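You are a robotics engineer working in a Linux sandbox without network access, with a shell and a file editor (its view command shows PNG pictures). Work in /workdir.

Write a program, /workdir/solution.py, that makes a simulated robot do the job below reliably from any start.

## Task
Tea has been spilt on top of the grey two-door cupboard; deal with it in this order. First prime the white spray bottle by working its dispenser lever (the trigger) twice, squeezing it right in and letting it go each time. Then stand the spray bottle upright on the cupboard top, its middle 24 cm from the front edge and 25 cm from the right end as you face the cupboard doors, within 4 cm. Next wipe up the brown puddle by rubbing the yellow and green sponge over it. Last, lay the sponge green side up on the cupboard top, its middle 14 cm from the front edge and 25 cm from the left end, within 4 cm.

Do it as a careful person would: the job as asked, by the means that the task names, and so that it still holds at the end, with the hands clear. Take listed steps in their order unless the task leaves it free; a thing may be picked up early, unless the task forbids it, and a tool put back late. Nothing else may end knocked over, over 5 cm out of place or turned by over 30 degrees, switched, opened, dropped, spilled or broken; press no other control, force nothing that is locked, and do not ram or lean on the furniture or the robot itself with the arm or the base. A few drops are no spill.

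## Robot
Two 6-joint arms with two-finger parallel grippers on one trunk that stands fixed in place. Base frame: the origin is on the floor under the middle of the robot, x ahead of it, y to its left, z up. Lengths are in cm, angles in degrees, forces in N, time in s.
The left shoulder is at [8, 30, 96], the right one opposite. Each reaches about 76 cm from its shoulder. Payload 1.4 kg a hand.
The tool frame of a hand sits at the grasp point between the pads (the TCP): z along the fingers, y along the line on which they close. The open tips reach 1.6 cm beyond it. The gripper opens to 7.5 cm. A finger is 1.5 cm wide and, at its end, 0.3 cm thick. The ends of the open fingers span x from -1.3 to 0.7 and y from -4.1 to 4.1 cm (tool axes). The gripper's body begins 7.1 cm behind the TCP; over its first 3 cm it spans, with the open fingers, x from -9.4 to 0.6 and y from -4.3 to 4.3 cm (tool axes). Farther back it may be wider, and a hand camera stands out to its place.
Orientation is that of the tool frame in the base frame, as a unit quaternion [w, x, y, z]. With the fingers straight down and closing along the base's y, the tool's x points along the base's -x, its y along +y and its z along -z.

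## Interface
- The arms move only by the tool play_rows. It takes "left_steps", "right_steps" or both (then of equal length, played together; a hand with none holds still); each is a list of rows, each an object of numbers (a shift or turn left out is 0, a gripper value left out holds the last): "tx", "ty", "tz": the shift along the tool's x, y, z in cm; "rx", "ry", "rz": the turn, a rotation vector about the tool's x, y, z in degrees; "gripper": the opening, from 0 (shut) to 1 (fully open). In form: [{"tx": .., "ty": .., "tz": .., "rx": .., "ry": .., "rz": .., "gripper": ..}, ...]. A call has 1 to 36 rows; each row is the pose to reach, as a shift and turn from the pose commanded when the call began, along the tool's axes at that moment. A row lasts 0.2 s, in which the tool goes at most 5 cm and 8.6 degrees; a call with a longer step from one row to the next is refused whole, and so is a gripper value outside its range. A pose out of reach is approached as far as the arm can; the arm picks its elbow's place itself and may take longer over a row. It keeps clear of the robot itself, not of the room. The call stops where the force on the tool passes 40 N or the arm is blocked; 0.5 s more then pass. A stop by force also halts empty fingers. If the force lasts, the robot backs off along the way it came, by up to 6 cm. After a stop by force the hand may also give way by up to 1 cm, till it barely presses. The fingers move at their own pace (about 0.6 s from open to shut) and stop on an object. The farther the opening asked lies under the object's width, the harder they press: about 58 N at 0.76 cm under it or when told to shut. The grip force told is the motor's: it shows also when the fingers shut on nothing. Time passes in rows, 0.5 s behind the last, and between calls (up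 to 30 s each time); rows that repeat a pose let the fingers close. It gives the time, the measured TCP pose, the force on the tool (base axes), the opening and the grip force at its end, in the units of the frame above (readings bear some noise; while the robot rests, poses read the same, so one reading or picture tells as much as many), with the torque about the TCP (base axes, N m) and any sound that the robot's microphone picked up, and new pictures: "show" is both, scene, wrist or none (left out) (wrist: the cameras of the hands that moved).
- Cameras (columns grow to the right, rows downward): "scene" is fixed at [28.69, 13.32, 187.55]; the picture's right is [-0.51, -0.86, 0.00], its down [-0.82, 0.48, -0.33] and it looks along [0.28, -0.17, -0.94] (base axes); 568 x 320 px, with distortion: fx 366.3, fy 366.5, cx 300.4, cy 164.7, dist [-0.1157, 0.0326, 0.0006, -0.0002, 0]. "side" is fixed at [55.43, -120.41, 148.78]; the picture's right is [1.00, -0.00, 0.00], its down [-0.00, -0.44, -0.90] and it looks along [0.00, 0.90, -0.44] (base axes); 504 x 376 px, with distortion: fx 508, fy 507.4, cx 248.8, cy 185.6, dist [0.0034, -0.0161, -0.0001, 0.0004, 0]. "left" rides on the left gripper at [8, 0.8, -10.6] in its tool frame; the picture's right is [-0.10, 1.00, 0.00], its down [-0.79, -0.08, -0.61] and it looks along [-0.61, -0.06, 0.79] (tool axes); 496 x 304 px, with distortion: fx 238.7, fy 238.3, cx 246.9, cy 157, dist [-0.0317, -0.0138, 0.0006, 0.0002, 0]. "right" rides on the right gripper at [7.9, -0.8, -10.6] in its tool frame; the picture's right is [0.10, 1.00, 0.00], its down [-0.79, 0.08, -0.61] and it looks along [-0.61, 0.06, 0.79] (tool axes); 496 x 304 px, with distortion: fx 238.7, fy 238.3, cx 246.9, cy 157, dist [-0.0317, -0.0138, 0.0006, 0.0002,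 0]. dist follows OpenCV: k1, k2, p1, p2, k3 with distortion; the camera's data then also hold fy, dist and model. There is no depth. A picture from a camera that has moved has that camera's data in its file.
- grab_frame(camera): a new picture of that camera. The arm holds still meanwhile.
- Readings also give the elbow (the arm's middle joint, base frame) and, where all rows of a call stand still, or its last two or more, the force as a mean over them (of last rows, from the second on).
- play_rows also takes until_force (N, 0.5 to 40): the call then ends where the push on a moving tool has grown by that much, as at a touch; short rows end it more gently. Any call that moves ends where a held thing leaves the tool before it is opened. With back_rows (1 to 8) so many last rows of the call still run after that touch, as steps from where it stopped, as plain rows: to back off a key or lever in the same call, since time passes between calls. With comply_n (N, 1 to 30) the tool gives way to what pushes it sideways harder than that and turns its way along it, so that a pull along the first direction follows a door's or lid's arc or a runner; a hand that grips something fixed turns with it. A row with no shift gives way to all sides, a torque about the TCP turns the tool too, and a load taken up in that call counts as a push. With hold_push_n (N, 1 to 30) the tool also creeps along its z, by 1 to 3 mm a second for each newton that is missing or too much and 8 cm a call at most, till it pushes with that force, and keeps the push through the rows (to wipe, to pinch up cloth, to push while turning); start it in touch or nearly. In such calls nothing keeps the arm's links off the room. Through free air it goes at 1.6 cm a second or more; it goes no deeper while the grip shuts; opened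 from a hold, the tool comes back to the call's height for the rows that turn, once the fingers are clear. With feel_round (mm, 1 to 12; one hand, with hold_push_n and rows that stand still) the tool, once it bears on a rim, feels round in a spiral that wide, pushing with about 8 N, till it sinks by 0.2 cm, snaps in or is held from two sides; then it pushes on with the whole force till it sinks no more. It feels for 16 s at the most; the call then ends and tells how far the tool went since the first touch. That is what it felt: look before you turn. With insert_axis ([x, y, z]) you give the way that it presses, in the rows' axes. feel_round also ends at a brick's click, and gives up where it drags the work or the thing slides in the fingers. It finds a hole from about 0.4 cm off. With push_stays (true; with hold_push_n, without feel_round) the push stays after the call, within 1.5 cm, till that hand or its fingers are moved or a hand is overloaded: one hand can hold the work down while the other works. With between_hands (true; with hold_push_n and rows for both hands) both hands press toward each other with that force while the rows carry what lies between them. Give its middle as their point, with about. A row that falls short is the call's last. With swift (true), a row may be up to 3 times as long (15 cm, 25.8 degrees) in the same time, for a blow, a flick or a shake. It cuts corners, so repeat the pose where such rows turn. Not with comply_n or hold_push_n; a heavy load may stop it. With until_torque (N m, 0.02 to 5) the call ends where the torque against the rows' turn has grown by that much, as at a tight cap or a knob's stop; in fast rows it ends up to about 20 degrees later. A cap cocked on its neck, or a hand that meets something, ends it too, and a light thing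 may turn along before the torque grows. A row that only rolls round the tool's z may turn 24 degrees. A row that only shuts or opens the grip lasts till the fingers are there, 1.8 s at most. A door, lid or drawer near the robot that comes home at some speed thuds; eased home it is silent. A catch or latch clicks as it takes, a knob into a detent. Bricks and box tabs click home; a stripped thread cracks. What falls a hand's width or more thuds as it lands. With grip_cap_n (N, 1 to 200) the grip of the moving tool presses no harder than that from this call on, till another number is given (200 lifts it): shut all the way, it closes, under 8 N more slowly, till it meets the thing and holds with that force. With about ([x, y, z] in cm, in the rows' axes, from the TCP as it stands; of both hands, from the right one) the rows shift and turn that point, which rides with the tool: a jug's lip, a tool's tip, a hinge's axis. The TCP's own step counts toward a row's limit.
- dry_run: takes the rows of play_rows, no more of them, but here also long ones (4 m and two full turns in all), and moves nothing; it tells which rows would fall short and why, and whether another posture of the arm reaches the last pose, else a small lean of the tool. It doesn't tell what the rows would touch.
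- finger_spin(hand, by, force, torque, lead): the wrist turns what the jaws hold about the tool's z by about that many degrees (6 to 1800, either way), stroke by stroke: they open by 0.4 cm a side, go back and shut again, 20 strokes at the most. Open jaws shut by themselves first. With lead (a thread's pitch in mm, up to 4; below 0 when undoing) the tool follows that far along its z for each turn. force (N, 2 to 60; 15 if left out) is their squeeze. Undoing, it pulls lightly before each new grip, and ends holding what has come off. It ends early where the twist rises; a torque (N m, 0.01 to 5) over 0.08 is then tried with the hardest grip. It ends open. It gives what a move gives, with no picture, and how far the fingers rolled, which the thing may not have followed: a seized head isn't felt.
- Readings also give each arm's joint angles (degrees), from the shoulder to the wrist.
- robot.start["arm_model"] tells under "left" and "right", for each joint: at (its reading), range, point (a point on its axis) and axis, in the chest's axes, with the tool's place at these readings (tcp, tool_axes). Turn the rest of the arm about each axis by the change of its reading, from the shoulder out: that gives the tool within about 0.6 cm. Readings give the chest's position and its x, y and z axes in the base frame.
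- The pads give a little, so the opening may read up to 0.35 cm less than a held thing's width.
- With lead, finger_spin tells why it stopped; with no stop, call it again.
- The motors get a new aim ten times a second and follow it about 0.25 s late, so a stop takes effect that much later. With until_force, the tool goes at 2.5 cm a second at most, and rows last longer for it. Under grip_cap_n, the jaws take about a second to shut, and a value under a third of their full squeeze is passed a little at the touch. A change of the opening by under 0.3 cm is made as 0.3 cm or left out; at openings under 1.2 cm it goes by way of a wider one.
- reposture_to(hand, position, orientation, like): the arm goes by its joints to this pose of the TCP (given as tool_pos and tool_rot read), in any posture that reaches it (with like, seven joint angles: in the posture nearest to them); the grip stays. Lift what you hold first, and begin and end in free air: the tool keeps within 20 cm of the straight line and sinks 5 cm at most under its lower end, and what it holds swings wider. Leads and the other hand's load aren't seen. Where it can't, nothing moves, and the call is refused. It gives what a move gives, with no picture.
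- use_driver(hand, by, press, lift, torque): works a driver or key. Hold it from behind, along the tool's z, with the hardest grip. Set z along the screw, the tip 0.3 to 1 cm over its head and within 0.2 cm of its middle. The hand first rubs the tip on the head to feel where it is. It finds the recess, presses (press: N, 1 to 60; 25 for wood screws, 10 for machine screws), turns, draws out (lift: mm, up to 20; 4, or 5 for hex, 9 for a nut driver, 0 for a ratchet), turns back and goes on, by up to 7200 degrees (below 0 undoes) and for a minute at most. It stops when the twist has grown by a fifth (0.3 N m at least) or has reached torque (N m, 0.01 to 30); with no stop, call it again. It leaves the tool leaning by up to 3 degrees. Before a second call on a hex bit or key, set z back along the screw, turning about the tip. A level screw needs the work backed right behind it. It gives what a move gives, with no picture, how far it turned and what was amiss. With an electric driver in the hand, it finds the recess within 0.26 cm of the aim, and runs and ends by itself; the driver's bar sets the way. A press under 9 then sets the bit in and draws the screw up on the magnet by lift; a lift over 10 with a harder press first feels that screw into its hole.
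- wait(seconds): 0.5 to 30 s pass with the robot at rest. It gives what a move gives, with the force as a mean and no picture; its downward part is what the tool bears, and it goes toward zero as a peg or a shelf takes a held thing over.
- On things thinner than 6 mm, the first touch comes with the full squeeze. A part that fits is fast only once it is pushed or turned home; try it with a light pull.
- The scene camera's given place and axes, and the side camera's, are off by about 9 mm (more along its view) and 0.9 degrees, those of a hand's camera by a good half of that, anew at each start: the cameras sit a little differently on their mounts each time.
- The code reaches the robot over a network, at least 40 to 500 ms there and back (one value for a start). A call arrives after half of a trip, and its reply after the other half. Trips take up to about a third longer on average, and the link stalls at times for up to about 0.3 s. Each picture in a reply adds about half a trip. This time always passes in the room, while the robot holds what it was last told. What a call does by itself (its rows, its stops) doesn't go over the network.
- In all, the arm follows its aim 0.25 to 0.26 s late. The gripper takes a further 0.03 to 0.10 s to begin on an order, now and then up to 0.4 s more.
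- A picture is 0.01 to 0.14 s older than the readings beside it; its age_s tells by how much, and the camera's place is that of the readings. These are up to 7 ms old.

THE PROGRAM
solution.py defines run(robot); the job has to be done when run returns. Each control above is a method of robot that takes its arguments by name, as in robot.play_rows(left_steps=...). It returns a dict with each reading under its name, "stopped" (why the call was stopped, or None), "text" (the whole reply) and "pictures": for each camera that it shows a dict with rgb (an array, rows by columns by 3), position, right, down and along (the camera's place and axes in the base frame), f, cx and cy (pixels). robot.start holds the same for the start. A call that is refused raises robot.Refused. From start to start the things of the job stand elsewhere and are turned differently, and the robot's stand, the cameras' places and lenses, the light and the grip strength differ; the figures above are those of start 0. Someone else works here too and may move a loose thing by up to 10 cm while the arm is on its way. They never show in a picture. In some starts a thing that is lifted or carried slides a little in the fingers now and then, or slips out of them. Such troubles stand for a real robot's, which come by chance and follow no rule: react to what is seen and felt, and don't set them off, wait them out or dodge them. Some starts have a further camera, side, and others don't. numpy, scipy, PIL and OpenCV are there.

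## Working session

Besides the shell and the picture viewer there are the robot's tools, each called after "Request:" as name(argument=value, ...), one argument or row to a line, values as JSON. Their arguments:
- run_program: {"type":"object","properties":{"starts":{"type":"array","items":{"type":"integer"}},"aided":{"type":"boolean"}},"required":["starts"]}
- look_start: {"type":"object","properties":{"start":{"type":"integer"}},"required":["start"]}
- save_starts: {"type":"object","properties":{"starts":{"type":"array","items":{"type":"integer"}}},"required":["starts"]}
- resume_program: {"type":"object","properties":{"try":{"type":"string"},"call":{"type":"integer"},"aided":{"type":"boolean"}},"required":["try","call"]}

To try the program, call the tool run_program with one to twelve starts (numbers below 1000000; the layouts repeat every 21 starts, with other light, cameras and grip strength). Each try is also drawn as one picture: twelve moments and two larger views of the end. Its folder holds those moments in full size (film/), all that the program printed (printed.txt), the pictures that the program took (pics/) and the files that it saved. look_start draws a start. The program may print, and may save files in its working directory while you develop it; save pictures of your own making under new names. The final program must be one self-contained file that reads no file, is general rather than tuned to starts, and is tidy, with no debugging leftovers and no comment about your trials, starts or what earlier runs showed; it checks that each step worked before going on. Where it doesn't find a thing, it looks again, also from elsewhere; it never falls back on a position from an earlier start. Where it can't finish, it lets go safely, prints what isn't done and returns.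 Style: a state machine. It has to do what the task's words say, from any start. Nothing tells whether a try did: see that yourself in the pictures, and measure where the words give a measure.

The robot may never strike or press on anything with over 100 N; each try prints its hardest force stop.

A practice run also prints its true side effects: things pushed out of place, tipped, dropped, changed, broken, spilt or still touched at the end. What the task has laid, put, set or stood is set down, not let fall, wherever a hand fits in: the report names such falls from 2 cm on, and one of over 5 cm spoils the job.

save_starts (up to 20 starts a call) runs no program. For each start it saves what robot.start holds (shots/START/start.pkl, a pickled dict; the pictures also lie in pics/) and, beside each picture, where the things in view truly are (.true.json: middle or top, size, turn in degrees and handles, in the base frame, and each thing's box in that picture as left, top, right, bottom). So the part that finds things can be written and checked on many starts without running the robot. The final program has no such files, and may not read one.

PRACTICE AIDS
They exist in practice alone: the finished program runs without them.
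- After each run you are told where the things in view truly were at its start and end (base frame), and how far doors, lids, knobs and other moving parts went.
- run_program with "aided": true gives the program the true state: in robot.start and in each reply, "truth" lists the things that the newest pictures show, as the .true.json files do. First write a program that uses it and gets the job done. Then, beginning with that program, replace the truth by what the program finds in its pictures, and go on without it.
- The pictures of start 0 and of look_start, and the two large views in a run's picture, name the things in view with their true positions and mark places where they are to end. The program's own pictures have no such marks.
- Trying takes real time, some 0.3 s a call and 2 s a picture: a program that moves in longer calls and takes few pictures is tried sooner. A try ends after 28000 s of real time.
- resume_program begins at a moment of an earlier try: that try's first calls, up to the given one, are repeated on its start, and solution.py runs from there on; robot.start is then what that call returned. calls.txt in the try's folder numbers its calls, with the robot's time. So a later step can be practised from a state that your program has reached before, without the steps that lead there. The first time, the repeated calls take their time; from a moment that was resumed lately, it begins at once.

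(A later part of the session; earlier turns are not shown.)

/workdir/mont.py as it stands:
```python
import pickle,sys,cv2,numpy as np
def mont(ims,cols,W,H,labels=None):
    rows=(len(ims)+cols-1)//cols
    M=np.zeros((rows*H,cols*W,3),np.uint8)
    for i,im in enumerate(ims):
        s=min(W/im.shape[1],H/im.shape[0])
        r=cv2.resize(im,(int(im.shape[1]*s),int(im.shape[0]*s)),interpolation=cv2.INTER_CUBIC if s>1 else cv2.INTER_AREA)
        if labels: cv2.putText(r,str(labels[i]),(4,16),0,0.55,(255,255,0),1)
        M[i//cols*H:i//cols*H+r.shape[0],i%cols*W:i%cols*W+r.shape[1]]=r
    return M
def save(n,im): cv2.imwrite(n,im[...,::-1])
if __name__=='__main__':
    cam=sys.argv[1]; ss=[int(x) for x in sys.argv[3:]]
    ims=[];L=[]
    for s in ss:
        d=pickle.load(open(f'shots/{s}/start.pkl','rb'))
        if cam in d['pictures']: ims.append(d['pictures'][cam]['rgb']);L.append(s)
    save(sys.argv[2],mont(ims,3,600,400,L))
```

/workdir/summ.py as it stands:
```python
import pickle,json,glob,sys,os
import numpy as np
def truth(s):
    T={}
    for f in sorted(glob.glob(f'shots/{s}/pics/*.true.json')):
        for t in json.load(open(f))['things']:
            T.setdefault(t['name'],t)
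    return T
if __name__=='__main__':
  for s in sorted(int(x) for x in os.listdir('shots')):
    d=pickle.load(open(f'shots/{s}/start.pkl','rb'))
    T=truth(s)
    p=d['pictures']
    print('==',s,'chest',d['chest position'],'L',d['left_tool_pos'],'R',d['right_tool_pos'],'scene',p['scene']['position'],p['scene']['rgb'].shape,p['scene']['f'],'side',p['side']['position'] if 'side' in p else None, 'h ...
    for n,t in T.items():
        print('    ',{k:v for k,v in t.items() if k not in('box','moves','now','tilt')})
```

```bash
cd /workdir && ls -la . parts runs && cat lib.py sub.py
```

```text
.:
total 116
drwxr-xr-x  8 agent agent 4096 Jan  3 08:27 .
drwxr-xr-x 22 root  root  4096 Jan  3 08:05 ..
-rw-r--r--  1 agent agent 3773 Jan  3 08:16 cal1.py
-rw-r--r--  1 agent agent 3094 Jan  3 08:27 cal2.py
-rw-r--r--  1 agent agent  774 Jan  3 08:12 cam.py
-rw-r--r--  1 agent agent 1057 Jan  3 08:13 e1.py
-rw-r--r--  1 agent agent 1341 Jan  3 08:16 e2.py
-rw-r--r--  1 agent agent  592 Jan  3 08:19 lib.py
-rw-r--r--  1 agent agent  847 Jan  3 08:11 mont.py
drwxr-xr-x  2 agent agent 4096 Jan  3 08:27 parts
drwxr-xr-x  2 agent agent 4096 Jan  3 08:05 pics
drwxr-xr-x 15 agent agent 4096 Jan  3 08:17 runs
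drwxr-xr-x 62 agent agent 4096 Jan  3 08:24 shots
-rw-r--r--  1 agent agent 4482 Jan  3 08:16 solution.py
drwxr-xr-x  3 agent agent 4096 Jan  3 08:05 start0
-rw-r--r--  1 agent agent  153 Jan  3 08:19 sub.py
-rw-r--r--  1 agent agent  782 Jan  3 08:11 summ.py
-rw-r--r--  1 agent agent  834 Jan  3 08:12 t1.py
-rw-r--r--  1 agent agent 1144 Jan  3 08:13 t2.py
-rw-r--r--  1 agent agent  768 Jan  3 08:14 t3.py
-rw-r--r--  1 agent agent 1304 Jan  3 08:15 t4.py
-rw-r--r--  1 agent agent 1140 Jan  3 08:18 t5.py
-rw-r--r--  1 agent agent 1217 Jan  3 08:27 th.py
-rw-r--r--  1 agent agent  947 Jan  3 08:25 ts.py
-rw-r--r--  1 agent agent  517 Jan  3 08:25 tv.py
drwxr-xr-x  2 agent agent 4096 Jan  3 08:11 v
-rw-r--r--  1 agent agent  312 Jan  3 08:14 vl.py

parts:
total 44
drwxr-xr-x 2 agent agent  4096 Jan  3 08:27 .
drwxr-xr-x 8 agent agent  4096 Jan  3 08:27 ..
-rw-r--r-- 1 agent agent  1938 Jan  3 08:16 a_geom.py
-rw-r--r-- 1 agent agent  4236 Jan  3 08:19 b_view.py
-rw-r--r-- 1 agent agent  6516 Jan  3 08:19 c_models.py
-rw-r--r-- 1 agent agent 11261 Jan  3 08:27 d_find.py
-rw-r--r-- 1 agent agent  3141 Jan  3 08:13 x_base.py

runs:
total 60
drwxr-xr-x 15 agent agent 4096 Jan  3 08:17 .
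drwxr-xr-x  8 agent agent 4096 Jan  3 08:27 ..
drwxr-xr-x  4 agent agent 4096 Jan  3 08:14 002_start10
drwxr-xr-x  4 agent agent 4096 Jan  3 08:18 003_start0
drwxr-xr-x  4 agent agent 4096 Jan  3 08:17 003_start1
drwxr-xr-x  4 agent agent 4096 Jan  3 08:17 003_start11
drwxr-xr-x  4 agent agent 4096 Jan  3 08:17 003_start12
drwxr-xr-x  4 agent agent 4096 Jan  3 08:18 003_start13
drwxr-xr-x  4 agent agent 4096 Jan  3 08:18 003_start14
drwxr-xr-x  4 agent agent 4096 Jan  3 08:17 003_start17
drwxr-xr-x  4 agent agent 4096 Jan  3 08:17 003_start18
drwxr-xr-x  4 agent agent 4096 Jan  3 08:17 003_start2
drwxr-xr-x  4 agent agent 4096 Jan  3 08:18 003_start4
drwxr-xr-x  4 agent agent 4096 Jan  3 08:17 003_start7
drwxr-xr-x  4 agent agent 4096 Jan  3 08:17 003_start8
import pickle,glob,time,sys,os
exec(''.join(open(f).read() for f in sorted(glob.glob('/workdir/parts/[a-w]_*.py'))))
from mont import *
from summ import truth
np.set_printoptions(precision=2,suppress=True,linewidth=200)
def q2R(q): return Rotation.from_quat([*q[1:],q[0]]).as_matrix()
def load(s): return pickle.load(open(f'shots/{s}/start.pkl','rb'))
def true_bottle(t):
    y=t['yaw']+180; return standing(np.array(t['centre'])-yawed(y)[:,0]*.25,y)
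def true_sponge(t):
    c=np.array(t['corners'])[:,:2];a,b=c[1]-c[0],c[2]-c[1]
    return standing(t['centre'],heading(a if a@a>b@b else b))
def sub(f,a,b,n=1):
    s=open(f).read(); assert s.count(a)>=1,('MISSING',a); assert n==0 or s.count(a)==n,('MANY',a); open(f,'w').write(s.replace(a,b))
```

```bash
cd /workdir && cat parts/a_geom.py parts/b_view.py parts/c_models.py
```

```text
import itertools
from dataclasses import dataclass

import cv2
import numpy as np
from scipy.spatial.transform import Rotation

TOP_Z = 80.0
TOP_DEPTH, TOP_LENGTH = 40.0, 80.0
UP = np.array([0.0, 0.0, 1.0])


# ---------------------------------------------------------------- geometry

def rot(vector):
    return Rotation.from_rotvec(np.radians(vector)).as_matrix()


def rotvec(matrix):
    return np.degrees(Rotation.from_matrix(matrix).as_rotvec())


def yawed(angle):
    c, s = np.cos(np.radians(angle)), np.sin(np.radians(angle))
    return np.array([[c, -s, 0.0], [s, c, 0.0], [0.0, 0.0, 1.0]])


def wrap(angle, period=360.0):
    return (angle + period / 2) % period - period / 2


def heading(vector):
    return float(np.degrees(np.arctan2(vector[1], vector[0])))


def gap(a, b):
    """Distance between two points as seen from above."""
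    return float(np.hypot(a[0] - b[0], a[1] - b[1]))


class Pose:
    """A rigid transform: position p and rotation matrix R."""

    def __init__(self, p=(0.0, 0.0, 0.0), R=None):
        self.p = np.array(p, float)
        self.R = np.eye(3) if R is None else R

    def __matmul__(self, other):
        return Pose(self.p + self.R @ other.p, self.R @ other.R)

    def inverse(self):
        return Pose(-self.R.T @ self.p, self.R.T)

    def apply(self, points):
        return np.asarray(points, float) @ self.R.T + self.p

    def shifted(self, shift):
        return Pose(self.p + shift, self.R)

    def blend(self, other, share):
        turn = rotvec(other.R @ self.R.T)
        return Pose(self.p + share * (other.p - self.p), rot(share * turn) @ self.R)

    @property
    def yaw(self):
        return heading(self.R[:, 0])

    @property
    def tilt(self):
        return float(np.degrees(np.arccos(np.clip(self.R[2, 2], -1, 1))))


def standing(xy, yaw):
    """The pose of a thing that rests on the cupboard top."""
    return Pose([xy[0], xy[1], TOP_Z], yawed(yaw))


# ---------------------------------------------------------------- pictures

def ramp(value, low, high):
    return np.clip((value - low) / (high - low), 0.0, 1.0)


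def blur(image, sigma):
    return cv2.GaussianBlur(image.astype(np.float32), (0, 0), sigma)


def grown(mask, radius):
    disc = cv2.getStructuringElement(cv2.MORPH_ELLIPSE, (2 * radius + 1, 2 * radius + 1))
    return cv2.dilate(mask.astype(np.uint8), disc) > 0


def blobs(mask, least):
    """The pixels (column, row) of each patch of a mask, largest patch first."""
    count, labels, stats, _ = cv2.connectedComponentsWithStats(mask.astype(np.uint8))
    order = sorted(range(1, count), key=lambda k: -stats[k, cv2.CC_STAT_AREA])
    return [np.argwhere(labels == k)[:, ::-1] for k in order if stats[k, cv2.CC_STAT_AREA] >= least]


def balanced(rgb):
    """The picture with its colour cast removed; its prevailing grey becomes (1, 1, 1)."""
    pixels = blur(rgb, 2.0)[::3, ::3].reshape(-1, 3) + 1.0
    pixels = pixels[(pixels[:, 1] > np.percentile(pixels[:, 1], 35)) & (pixels.max(axis=1) < 250)]
    tint = np.log(pixels[:, [0, 2]] / pixels[:, [1]])
    counts, reds, blues = np.histogram2d(*tint.T, bins=60, range=[[-0.35, 0.25], [-0.17, 0.43]])
    i, j = np.unravel_index(np.argmax(blur(counts, 1.5)), counts.shape)
    nearest = np.argsort(np.hypot(tint[:, 0] - reds[i] - 0.005, tint[:, 1] - blues[j] - 0.005))
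    return (rgb / pixels[nearest[:len(nearest) // 4]].mean(axis=0)).astype(np.float32)


def teal(image):
    r, g, b = cv2.split(image + 0.03)
    return ramp(1 - r / g, 0.12, 0.58) * ramp(b / g, 0.72, 0.84) * ramp(b / g, 1.38, 1.22)


def green(image):
    r, g, b = cv2.split(image + 0.03)
    return ramp(1 - r / g, 0.04, 0.26) * ramp(1 - b / g, 0.10, 0.19)


def yellow(image):
    r, g, b = cv2.split(image + 0.03)
    return ramp(1 - b / g, 0.15, 0.45) * ramp(r / g, 0.74, 0.96)


def brown(image):
    r, g, b = cv2.split(image + 0.03)
    return np.clip((r - b) / g, 0.0, None) * (r > 0.97 * g)


class View:
    """A picture with its camera; pose is the camera's (right, down, along)."""

    def __init__(self, picture):
        self.image = balanced(np.asarray(picture["rgb"])[..., :3])
        self.pose = Pose(picture["position"],
                         np.column_stack([picture[key] for key in ("right", "down", "along")]))
        self.focal = np.array([picture["f"], picture.get("fy", picture["f"])], float)
        self.centre = np.array([picture["cx"], picture["cy"]], float)
        self.dist = np.array(picture.get("dist", np.zeros(5)), float)
        self.size = np.array(self.image.shape[1::-1])
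        self.clear = np.ones(self.image.shape[:2], np.float32)

    def project(self, points):
        local = (np.asarray(points, float) - self.pose.p) @ self.pose.R
        depth = np.maximum(local[..., 2], 0.5)
        x, y = local[..., 0] / depth, local[..., 1] / depth
        k1, k2, p1, p2, k3 = self.dist
        r2 = np.minimum(x * x + y * y, 2.5)
        k = 1 + r2 * (k1 + r2 * (k2 + r2 * k3))
        bent = np.stack([x * k + 2 * p1 * x * y + p2 * (r2 + 2 * x * x),
                         y * k + p1 * (r2 + 2 * y * y) + 2 * p2 * x * y], axis=-1)
        return np.clip(bent * self.focal + self.centre, -3000, 3000)

    def rays(self, pixels):
        flat = (np.asarray(pixels, float).reshape(-1, 1, 2) - self.centre) / self.focal
        xy = cv2.undistortPoints(flat, np.eye(3), self.dist)[:, 0]
        return np.column_stack([xy, np.ones(len(xy))]) @ self.pose.R.T

    def on_level(self, pixels, z):
        rays = self.rays(pixels)
        return self.pose.p + rays * ((z - self.pose.p[2]) / np.minimum(rays[:, 2:], -1e-3))

    def sample(self, layer, points):
        """Values of a picture layer at a grid of points, zero outside the picture."""
        where = self.project(points).astype(np.float32)
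        return cv2.remap(layer, where[..., 0], where[..., 1], cv2.INTER_LINEAR)

    def balance_on(self, points):
        """Makes the prevailing colour at a grid of points the picture's grey."""
        colours = self.sample(blur(self.image, 1.5), points)[self.sample(self.clear, points) > 0.99]
        if len(colours) > 50:
            self.image = self.image / np.median(colours, axis=0)


# ---------------------------------------------------------------- shapes of the things

def ring(a, b, z):
    angles = np.arange(20) * np.pi / 10
    return np.column_stack([a * np.cos(angles), b * np.sin(angles), np.full(20, z)])


def drum(radius, bottom, top):
    return np.vstack([ring(radius, radius, bottom), ring(radius, radius, top)])


def slab(outline, half_width):
    return np.array([(x, y, z) for x, z in outline for y in (-half_width, half_width)])


def block(xs, ys, zs):
    return np.array(list(itertools.product(xs, ys, zs)), float)


def rounded_block(half_x, half_y, bottom, top, radius=0.6):
    corners = block((radius - half_x, half_x - radius), (radius - half_y, half_y - radius), (0,))
    return np.vstack([drum(radius, bottom, top) + corner for corner in corners])


@dataclass
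class Part:
    """A convex piece of a thing with its share of each of the thing's two colours."""
    points: np.ndarray
    colour: tuple
    storey: tuple

    def nearness(self, eye):
        flat = self.points[:, :2]
        aside = np.maximum(np.maximum(flat.min(axis=0) - eye[:2], eye[:2] - flat.max(axis=0)), 0)
        return -max(self.storey[0] - eye[2], eye[2] - self.storey[1], 0), -np.hypot(*aside)


# The bottle's frame: origin in the middle of its foot, x towards the nozzle.
BOTTLE_HEAD = [
    Part(drum(1.44, 17.8, 20.7), (0, 0.5), (17.8, 20.5)),
    Part(drum(1.54, 20.7, 22.4), (1, 0), (20.5, 22.5)),
    Part(drum(1.01, 22.4, 23.56), (1, 0), (22.5, 23.5)),
    Part(slab([(3.4, 24.22), (3.93, 24.47), (4.6, 22), (4.18, 22)], 0.58), (1, 0), (22, 23.5)),
    Part(slab([(4.04, 20), (4.36, 20), (4.6, 22), (4.18, 22)], 0.58), (1, 0), (19.9, 22)),
    Part(slab([(-3.5, 23.56), (1.2, 23.56), (4.41, 24.57), (4.41, 27), (-2.6, 26.8)], 1.16),
         (0, 1), (23.5, 27)),
    Part(slab([(-3.6, 23.56), (-1.7, 23.56), (-3.3, 22.6), (-3.8, 22.9)], 1.16),
         (0, 1), (22.5, 23.5)),
    Part(block((4.41, 5.86), (-0.58, 0.58), (25.05, 26.47)), (1, 0), (23.5, 27)),
]
BOTTLE = BOTTLE_HEAD + [
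    Part(np.vstack([ring(5.3, 2.8, 10.5), ring(1.44, 1.44, 17.8)]), (0, 0.7), (10.5, 17.8)),
    Part(np.vstack([ring(5.3, 2.8, 0), ring(5.3, 2.8, 10.5)]), (0, 0.35), (0, 10.5)),
    Part(block((-4.3, 4.3), (2.3, 2.9), (1, 9)), (0.6, 0.1), (0, 10.5)),
    Part(block((-4.3, 4.3), (-2.9, -2.3), (1, 9)), (0.2, 0.2), (0, 10.5)),
]
COLLAR = np.array([0.0, 0.0, 21.9])
NOZZLE = np.array([5.1, 0.0, 25.8])

# The sponge's frame: origin in the middle of its underside, x along its length.
SPONGE_LENGTH, SPONGE_WIDTH, SPONGE_HEIGHT = 9.0, 6.0, 3.2
SPONGE = [
    Part(rounded_block(4.5, 3.0, 0.0, 2.4), (0, 1), (0.0, 2.4)),
    Part(rounded_block(4.5, 3.0, 2.4, 3.15), (1, 0), (2.4, 3.2)),
]


@dataclass
class Match:
    """A fitted pose, how much of the picture it explains, and how closely (1 is perfect)."""
    pose: Pose
    gain: float
    quality: float


class Matcher:
    """Fits the pose of a known shape to colour layers of a picture by drawing and comparing."""

    def __init__(self, view, parts, layers, fineness=4):
        self.view, self.parts, self.fineness = view, parts, fineness
        self.layers = np.dstack(layers)
        self.points = np.vstack([part.points for part in parts])
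        self.cuts = np.cumsum([len(part.points) for part in parts])[:-1]
        self.pivot = (self.points.min(axis=0) + self.points.max(axis=0)) / 2

    def window(self, pose, margin):
        pixels = self.view.project(pose.apply(self.points))
        low = np.clip(pixels.min(axis=0) - margin, 0, self.view.size - 2).astype(int)
        high = np.clip(pixels.max(axis=0) + margin, low + 2, self.view.size).astype(int)
        return slice(low[1], high[1]), slice(low[0], high[0])

    def seen(self, window):
        return self.layers[window] * self.view.clear[window][..., None]

    def drawn(self, pose, window):
        rows, columns, depth = self.layers[window].shape
        corner = (window[1].start, window[0].start)
        pixels = (self.view.project(pose.apply(self.points)) - corner + 0.5) * self.fineness - 0.5
        outlines = np.split((pixels * 16).astype(np.int32), self.cuts)
        eye = pose.inverse().apply(self.view.pose.p)
        canvas = np.zeros((rows * self.fineness, columns * self.fineness, depth), np.uint8)
        for part, outline in sorted(zip(self.parts, outlines), key=lambda e: e[0].nearness(eye)):
            cv2.fillConvexPoly(canvas, cv2.convexHull(outline),
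                               [255 * share for share in part.colour], shift=4)
        small = cv2.resize(canvas, (columns, rows), interpolation=cv2.INTER_AREA)
        return small.reshape(rows, columns, depth) * self.view.clear[window][..., None] / 255

    def rate(self, pose, sigma=1.0):
        window = self.window(pose, 3 * sigma + 2)
        seen, drawn = blur(self.seen(window), sigma), blur(self.drawn(pose, window), sigma)
        both, own = 2 * float((seen * drawn).sum()), float((drawn * drawn).sum())
        return Match(pose, both - own, both / (own + float((seen * seen).sum()) + 1e-6))

    def fit(self, guess, spread, sigmas, rounds=3):
        """Gauss-Newton from a guess; spread is the doubt in x, y, z and the turns about them."""
        middle = guess.apply(self.pivot)

        def posed(change):
            R = rot(change[3:]) @ guess.R
            return Pose(middle + change[:3] - R @ self.pivot, R)

        spread = np.array(spread, float)
        free = np.flatnonzero(spread)
        pixel = np.linalg.norm(middle - self.view.pose.p) / self.view.focal[0]
        steps = 0.8 * pixel * np.array([1, 1, 1, 15, 15, 15])
        change = np.zeros(6)
        for sigma in np.repeat(sigmas, rounds):
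            window = self.window(posed(change), 3 * sigma + 3)
            misfit = blur(self.drawn(posed(change), window) - self.seen(window), sigma).ravel()
            slopes = np.array([
                blur(self.drawn(posed(change + step), window)
                     - self.drawn(posed(change - step), window), sigma).ravel() / (2 * step.sum())
                for step in np.diag(steps)[free]])
            pull = (0.3 + 0.02 * float(misfit @ misfit)) / spread[free] ** 2
            move = np.linalg.solve(slopes @ slopes.T + np.diag(pull),
                                   slopes @ misfit + pull * change[free])
            change[free] -= move / max(1.0, np.abs(move / steps[free]).max() / (3 * sigma))
        return self.rate(posed(change))


def best(matches, count=1):
    return sorted(matches, key=lambda match: -match.gain)[:count]
```

```bash
cd /workdir && cat parts/d_find.py parts/x_base.py e2.py
```

```text
# ---------------------------------------------------------------- finding things

class Plan:
    """A grid of points on a level surface; rows run along x and columns along y."""

    def __init__(self, low, high, z=TOP_Z, cell=0.25):
        self.cell = cell
        self.xs, self.ys = np.arange(low[0], high[0], cell), np.arange(low[1], high[1], cell)
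        x, y = np.meshgrid(self.xs, self.ys, indexing="ij")
        self.points = np.dstack([x, y, np.full_like(x, z)])

    def places(self, blob):
        return self.points[blob[:, 1], blob[:, 0]]


class Top:
    """The cupboard top, given by its corners: front right, front left, back left, back right."""

    def __init__(self, corners):
        own = np.float32([[0, 0], [0, TOP_LENGTH], [TOP_DEPTH, TOP_LENGTH], [TOP_DEPTH, 0]])
        self.corners = np.array(corners, float)
        self.warp = cv2.getPerspectiveTransform(own, np.float32(corners))

    def place(self, from_front, from_right):
        x, y, w = self.warp @ [from_front, from_right, 1.0]
        return np.array([x / w, y / w, TOP_Z])

    def inset(self, point):
        """How far a point lies inside the nearest edge."""
        a, b, w = np.linalg.solve(self.warp, [point[0], point[1], 1.0])
        return min(a / w, TOP_DEPTH - a / w, b / w, TOP_LENGTH - b / w)

    def plan(self, z=TOP_Z):
        return Plan(self.corners.min(axis=0) - 4, self.corners.max(axis=0) + 4, z)


def edge_maps(view, plan, axis, reach):
    """For edges across an axis of a plan: evidence of steps, of thin dark lines, and of bare
    grey. The axis comes first in the maps; reach is an edge's half width in cells."""
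    light = np.log(view.sample(view.image, plan.points) + 0.08)
    unseen = (view.sample(view.clear, plan.points) < 0.99) | (blur(light @ [-1, 0, 1], 2) > 0.45)
    known = ~grown(np.pad(unseen[1:-1, 1:-1], 1, constant_values=True), 3 + 3 * reach)
    if axis == 1:
        light, known = light.transpose(1, 0, 2), known.T
    light = cv2.GaussianBlur(light, (0, 0), sigmaX=5.0, sigmaY=0.9)

    def beside(layer, cells):
        return np.roll(layer, cells, axis=0), np.roll(layer, -cells, axis=0)

    step = np.sqrt((np.subtract(*beside(light, reach)) ** 2).mean(axis=2))
    step = np.maximum(step - np.add(*beside(step, 2 + 2 * reach)) / 2, 0)
    line = np.maximum((np.minimum(*beside(light, 2 + reach)) - light).mean(axis=2), 0)
    plain = ramp(np.abs(light[..., 1] - 0.05), 0.4, 0.22) * ramp(np.ptp(light, axis=2), 0.16, 0.08)
    return np.array([step / (step + 0.03) * known, line / (line + 0.03) * known, plain])


def opposite_edges(maps, across, along, span, width, doubt, marks):
    """The two best lines about a width apart, each as (offset, slope). marks holds evidence
    for each line where the span begins and ends, and for the middle where it begins."""
    columns = np.flatnonzero((along > span[0]) & (along < span[1]))[::3]
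    slopes = np.arange(-0.1, 0.101, 0.005)
    cell = across[1] - across[0]
    lean = np.round(slopes[:, None] * (along[columns] - np.mean(span)) / cell).astype(int)
    rows = np.clip(np.arange(len(across))[:, None, None] + lean, 0, len(across) - 1)
    first, second = [maps[k][rows, columns].mean(axis=2) - 8 * slopes ** 2
                     + marks[2 * k][rows[..., 0]] + marks[2 * k + 1][rows[..., -1]] for k in (0, 1)]
    splay = 0.02 * ((slopes[:, None] - slopes) / 0.015) ** 2
    choices = []
    for apart in range(int((width - 3.5 * doubt) / cell), int((width + 3.5 * doubt) / cell) + 1):
        score = first[:-apart, :, None] + second[apart:, None, :] - splay
        score += marks[4][(rows[:-apart, :, None, 0] + rows[apart:, None, :, 0]) // 2]
        i, a, b = np.unravel_index(np.argmax(score), score.shape)
        choices.append((score[i, a, b] - 0.03 * ((apart * cell - width) / doubt) ** 2,
                        (across[i], slopes[a]), (across[i + apart], slopes[b])))
    score, *lines = max(choices)
    return score, [(offset - slope * np.mean(span), slope) for offset, slope in lines]


def find_top(views):
    """The cupboard top in pictures of one fixed camera. Its front edge is the dark gap behind
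    the doors, and the doors part in its middle."""
    plan = Plan((30, -75), (115, 75))
    eye = views[0].pose.p
    slant = abs(eye[1]) / (eye[2] - TOP_Z)
    step, line, plain = np.mean([edge_maps(view, plan, 0, 1) for view in views], axis=0)
    front = (line + 0.5 * np.roll(step, 8, axis=0)) * np.roll(plain, -5, axis=0)
    back = step * np.roll(plain, 5, axis=0)
    reach = int(1.3 + 1.3 * slant)
    step, line, plain = np.mean([edge_maps(view, plan, 1, reach) for view in views], axis=0)
    right, left = [step * np.roll(plain, way * (3 + 2 * reach), axis=0) for way in (-1, 1)]
    columns = np.arange(len(plan.ys))
    onset = np.r_[np.linspace(0, 1, 16), -np.linspace(1, 0, 16)] / 8

    def along(evidence, edge, shift=0.0):
        rows = np.searchsorted(plan.xs[:-1], edge[0] + edge[1] * plan.ys + shift - plan.cell / 2)
        return cv2.dilate(evidence, np.ones((3, 3)))[rows, columns]

    span = (-30.0, 30.0)
    for _ in range(2):
        long_score, sides = opposite_edges((front, back), plan.xs, plan.ys, span, TOP_DEPTH,
                                           0.5 + 0.3 * slant, np.zeros((5, len(plan.xs))))
        begins = [0.3 * np.convolve(along(*pair), onset, "same") for pair in zip((front, back), sides)]
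        marks = [*begins, -begins[0], -begins[1], 0.5 * along(line.T, sides[0], -1.0)]
        end_score, ends = opposite_edges((right, left), plan.ys, plan.xs, (sides[0][0], sides[1][0]),
                                         TOP_LENGTH, 0.9 + 1.2 * slant, marks)
        span = [offset + slope * (sides[0][0] + sides[1][0]) / 2 for offset, slope in ends]
    if min(long_score, end_score) < 0.45:
        return None
    top = Top([np.linalg.solve([[1, -sides[i][1]], [-ends[j][1], 1]], [sides[i][0], ends[j][0]])
                for i, j in ((0, 0), (0, 1), (1, 1), (1, 0))])
    top.score = (long_score, end_score)
    return top


ON_THE_TOP = (3, 3, 0, 0, 0, 30)


def find_bottle(view, top):
    """The standing spray bottle in a picture of the whole cupboard top."""
    colour = teal(view.image)
    matcher = Matcher(view, BOTTLE, [colour, ramp(view.image.min(axis=2), 1.05, 1.6)], 3)
    guesses = []
    for blob in blobs(blur(colour, 0.7) > 0.35, 4)[:14]:
        for feature in (COLLAR, NOZZLE):
            spot = view.on_level(blob.mean(axis=0), TOP_Z + feature[2])[0]
            if top.inset(spot) > -6:
                guesses += [standing(spot - yawed(yaw) @ feature, yaw) for yaw in range(0, 360, 20)]
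    rough = best([matcher.rate(guess, 1.5) for guess in guesses], 14)
    fits = [matcher.fit(match.pose, ON_THE_TOP, (1.5, 0.8)) for match in rough]
    head = Matcher(view, BOTTLE_HEAD, [colour], 3)
    for match in fits:
        match.gain += 2 * head.rate(match.pose).gain
    return next((match for match in best(fits) if match.quality > 0.0), None)


def find_sponge(view, top):
    """The sponge, green side up, in a picture of the whole cupboard top."""
    colour = green(view.image)
    matcher = Matcher(view, SPONGE, [colour, yellow(view.image) * grown(colour > 0.5, 12)])
    plan = top.plan(TOP_Z + SPONGE_HEIGHT)
    fits = [matcher.fit(standing(plan.places(blob).mean(axis=0), yaw), ON_THE_TOP, (2.5, 1.0))
            for blob in blobs(blur(view.sample(colour, plan.points), 1.5) > 0.5, 120)[:2]
            for yaw in range(0, 180, 45)]
    return next((match for match in best(fits) if match.quality > 0.0), None)


def bottle_at_hand(view, expected, upright=None):
    """The bottle's pose in a hand camera's picture, from its teal collar, trigger and nozzle."""
    colour = teal(blur(view.image, 0.5))
    matcher = Matcher(view, BOTTLE_HEAD, [colour])
    upright = expected.R if upright is None else upright
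    thick = cv2.distanceTransform((blur(colour * view.clear, 1.2) > 0.5).astype(np.uint8), cv2.DIST_L2, 5)
    guesses = [expected]
    for blob in blobs(thick > 0, 60)[:3]:
        depths = thick[blob[:, 1], blob[:, 0]]
        ray = view.rays(blob[depths > 0.8 * depths.max()].mean(axis=0))[0]
        spot = view.pose.p + ray * view.focal[0] * 1.35 / depths.max()
        if abs(spot[2] - TOP_Z - COLLAR[2]) < 7:
            turned = [upright @ yawed(yaw) for yaw in range(0, 360, 15)]
            guesses += [Pose(spot - R @ COLLAR, R) for R in turned]
    rough = best([matcher.rate(guess, 3.0) for guess in guesses], 6)
    closer = [matcher.fit(match.pose, (3, 3, 3, 3, 3, 10), (4.0, 2.0), 2) for match in rough]
    for match in closer:
        match.gain *= 1 - 0.0005 * abs(wrap(match.pose.yaw - expected.yaw))
    found = best(closer)[0].pose
    R = upright @ yawed(wrap(found.yaw - heading(upright[:, 0])))
    match = matcher.fit(Pose(found.apply(COLLAR) - R @ COLLAR, R), (3, 3, 3, 4, 4, 10), (2.0, 1.0))
    return match


def sponge_at_hand(view, expected):
    """The sponge's pose in a hand camera's picture."""
    image = blur(view.image, 0.8)
    colour = green(image)
    matcher = Matcher(view, SPONGE, [colour, ramp(yellow(image), 0.3, 0.9)], 2)
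    guesses = [expected]
    for blob in blobs(blur(colour * view.clear, 2.0) > 0.5, 400)[:1]:
        face = view.on_level(blob[::7], TOP_Z + SPONGE_HEIGHT)[:, :2]
        middle = cv2.minAreaRect(face.astype(np.float32))[0]
        guesses += [standing(middle, expected.yaw + yaw) for yaw in range(-90, 90, 15)]
    rough = best([matcher.rate(guess, 4.0) for guess in guesses], 3)
    closer = [matcher.fit(match.pose, (3, 3, 1, 2, 2, 20), (8.0, 4.0), 2) for match in rough]
    found = best(closer)[0].pose
    return matcher.fit(Pose(found.p, yawed(found.yaw)), (3, 3, 2, 5, 5, 15), (4.0, 2.0, 1.2))


FINGERTIPS = np.array([[0.7, -3.95, 1.6], [0.7, 3.95, 1.6]])


def find_fingers(view, tool):
    """From the open fingers against a light ground: the camera's shift on its mount, in tool
    axes, and the mask of the pixels that the fingers leave clear."""
    light = blur(view.image.mean(axis=2), 0.8)
    expected = view.project(tool.apply(FINGERTIPS))
    hidden = np.zeros(light.shape, bool)
    tips = []
    for column, row in expected.astype(int):
        patch = light[row - 35:row + 55, column - 45:column + 45]
        level = np.percentile(patch, (4, 70)).mean()
        fingers = [blob for blob in blobs(patch < level, 150) if blob[:, 1].max() == len(patch) - 1]
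        if not fingers or fingers[0][:, 1].min() == 0:
            return None
        end = fingers[0][fingers[0][:, 1] <= fingers[0][:, 1].min() + 2]
        tips.append(end.mean(axis=0) + (column - 45, row - 35 - 1.5))
        for blob in blobs(light < level, 2000):
            if blob[:, 1].max() == len(light) - 1:
                hidden[blob[:, 1], blob[:, 0]] = True
    hidden[:int(min(tip[1] for tip in tips)) - 2] = False
    rays = view.rays(tips) @ tool.R
    across = [np.eye(3) - np.outer(ray, ray) / (ray @ ray) for ray in rays]
    eye = np.linalg.solve(sum(across), sum(a @ tip for a, tip in zip(across, FINGERTIPS)))
    shift = eye - tool.inverse().apply(view.pose.p)
    miss = np.linalg.norm(across[0] @ (FINGERTIPS[0] - eye))
    if np.linalg.norm(shift) > 2.5 or miss > 0.25:
        return None
    return shift, (~grown(hidden, 2)).astype(np.float32)


import numpy as np, cv2, pickle
from scipy.spatial.transform import Rotation
np.set_printoptions(precision=2,suppress=True,linewidth=200)
SIDE={'left':1,'right':-1}
def rot(v): return Rotation.from_rotvec(np.radians(v)).as_matrix()
def rotvec(R): return np.degrees(Rotation.from_matrix(R).as_rotvec())
def rz(a): return rot([0,0,a])
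def q2R(q): return Rotation.from_quat([*q[1:],q[0]]).as_matrix()
def R2q(R):
    q=Rotation.from_matrix(R).as_quat(); return [float(q[3]),*map(float,q[:3])]
LEVEL=np.array([[0,0,1],[0,1,0],[-1,0,0.]])
def aim(az,pitch=0,roll=0): return rz(az)@rot([0,pitch,0])@LEVEL@rz(roll)
def ik(hand,p,R):
    W=p-4.4*R[:,0]-16.63*R[:,2]-np.array([6,30*SIDE[hand],96.])
    q1=np.arctan2(W[1],W[0]); er=np.array([np.cos(q1),np.sin(q1),0]); et=np.array([-er[1],er[0],0])
    z=R[:,2]; q5=np.arcsin(np.clip(z@et,-1,1)); pitch=np.arctan2(-z[2],z@er)
    r=np.hypot(W[0],W[1])-2-7.4*np.cos(pitch); h=W[2]+7.4*np.sin(pitch)
    D=np.hypot(r,h); a,b=26.4,25.22
    c=np.clip((D*D-a*a-b*b)/(2*a*b),-1,1); e=np.arccos(c)
    q2=np.arctan2(r,h)-np.arctan2(b*np.sin(e),a+b*c); q3=e+np.radians(13.76)
    q4=pitch+np.pi/2-q2-q3
    x0=-np.sin(pitch)*er-np.cos(pitch)*np.array([0,0,1.])
    q6=np.arctan2(np.cross(x0,R[:,0])@z,x0@R[:,0])
    return np.degrees([q1,q2,q3,q4,q5,q6]),D
class Bot:
    def __init__(s,robot):
        s.r=robot; s.last=robot.start; s.log=[]
        s.cmd={h:s.pose(h) for h in SIDE}
    def pose(s,h): return np.array(s.last[h+'_tool_pos'],float),q2R(s.last[h+'_tool_rot'])
    def rep(s,h,tag=''):
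        p,R=s.pose(h); c,C=s.cmd[h]; l=s.last
        print(tag,h,'t',l['time_s'],'p',p,'err',p-c,'rerr',rotvec(R@C.T),'F',l[h+'_wrist_force'],'w',l[h+'_width'],l[h+'_finger_force'],'q',l[h+'_joint angles'],l['stopped'])
    def rows(s,h,poses,grip=None,**kw):
        for i in range(0,len(poses),36):
            p0,R0=s.cmd[h]; rows=[]
            for p,R in poses[i:i+36]:
                t=R0.T@(p-p0); r=rotvec(R0.T@R)
                row=dict(zip(['tx','ty','tz','rx','ry','rz'],map(float,[*t,*r])))
                if grip is not None: row['gripper']=grip
                rows.append(row)
            s.last=s.r.play_rows(**{h+'_steps':rows},**kw); s.cmd[h]=poses[i:i+36][-1]
            if s.last['stopped']:
                print('STOP',s.last['text']); s.cmd[h]=s.pose(h); return False
        return True
    def move(s,h,p,R=None,step=3,turn=7,grip=None,tag='',**kw):
        p0,R0=s.cmd[h]; p=np.array(p,float); R=R0 if R is None else R
        v=rotvec(R@R0.T); n=max(1,int(np.ceil(max(np.linalg.norm(p-p0)/step,np.linalg.norm(v)/turn))))
        ok=s.rows(h,[(p0+(p-p0)*k/n,rot(v*k/n)@R0) for k in range(1,n+1)],grip,**kw); s.rep(h,tag); return ok
    def grip(s,h,g,n=1,**kw):
        s.rows(h,[s.cmd[h]]*n,g,**kw); s.rep(h,'grip')
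    def pic(s,c,tag=''):
        r=s.r.grab_frame(camera=c); p=r['pictures'][c]
        s.log.append(dict(tag=tag,cam=c,pic=p,read={k:v for k,v in s.last.items() if k not in('pictures','truth')},truth=r.get('truth')))
        pickle.dump(s.log,open('log.pkl','wb')); return r
def tr(r,n):
    for t in r.get('truth') or []:
        if t['name']==n: return t
def ok(h,p,R):
    q,D=ik(h,np.array(p),R); return D<50.5 and abs(q[3])<85 and abs(q[4])<80 and abs(q[5])<105 and q[2]<165
def run(robot):
    b=Bot(robot)
    b.move('left',[41,36,108],aim(0,0)); b.pic('left','cal')
    b.move('right',[41,-36,108],aim(0,0)); b.pic('right','cal')
    r=b.pic('scene','park')
    for h in ['left','right']:
        t=tr(r,'spray bottle'); y=t['yaw']+180; B=np.array(t['centre']); B[2]=80
        rad=np.degrees(np.arctan2(B[1]-30*SIDE[h],B[0]-6))
        c=[( abs((y+k-rad+180)%360-180)+(30 if k%180==0 else 0),(y+k+180)%360-180) for k in (0,90,180,270)]
        az=min(c)[1]; R=aim(az,0); f=R[:,2]
        if not ok(h,B+[0,0,20]-f*7,R): continue
        b.move(h,B+[0,0,20]-f*17,R)
        for d in (14,7):
            b.move(h,B+[0,0,20]-f*d,R); r2=b.pic(h,'bottle%d'%d)
            t2=tr(r2,'spray bottle')
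            if t2 is None or np.hypot(*(np.array(t2['centre'])-B)[:2])>1: print('MOVED',t2); break
        b.move(h,B+[0,0,20]-f*17,R); b.move(h,[41,36*SIDE[h],108],aim(0,0)); r=b.pic('scene','park')
    t=tr(r,'sponge'); S=np.array(t['centre']); S[2]=82.3
    rad=np.degrees(np.arctan2(S[1]+30,S[0]-6)); R=aim(rad,55)
    b.move('right',S+[-3,0,18],R); b.pic('right','sponge18')
    b.move('right',S+[0,0,9],R); b.pic('right','sponge9')
    b.move('right',S+[0,0,4.5],R); b.pic('right','sponge4')
```

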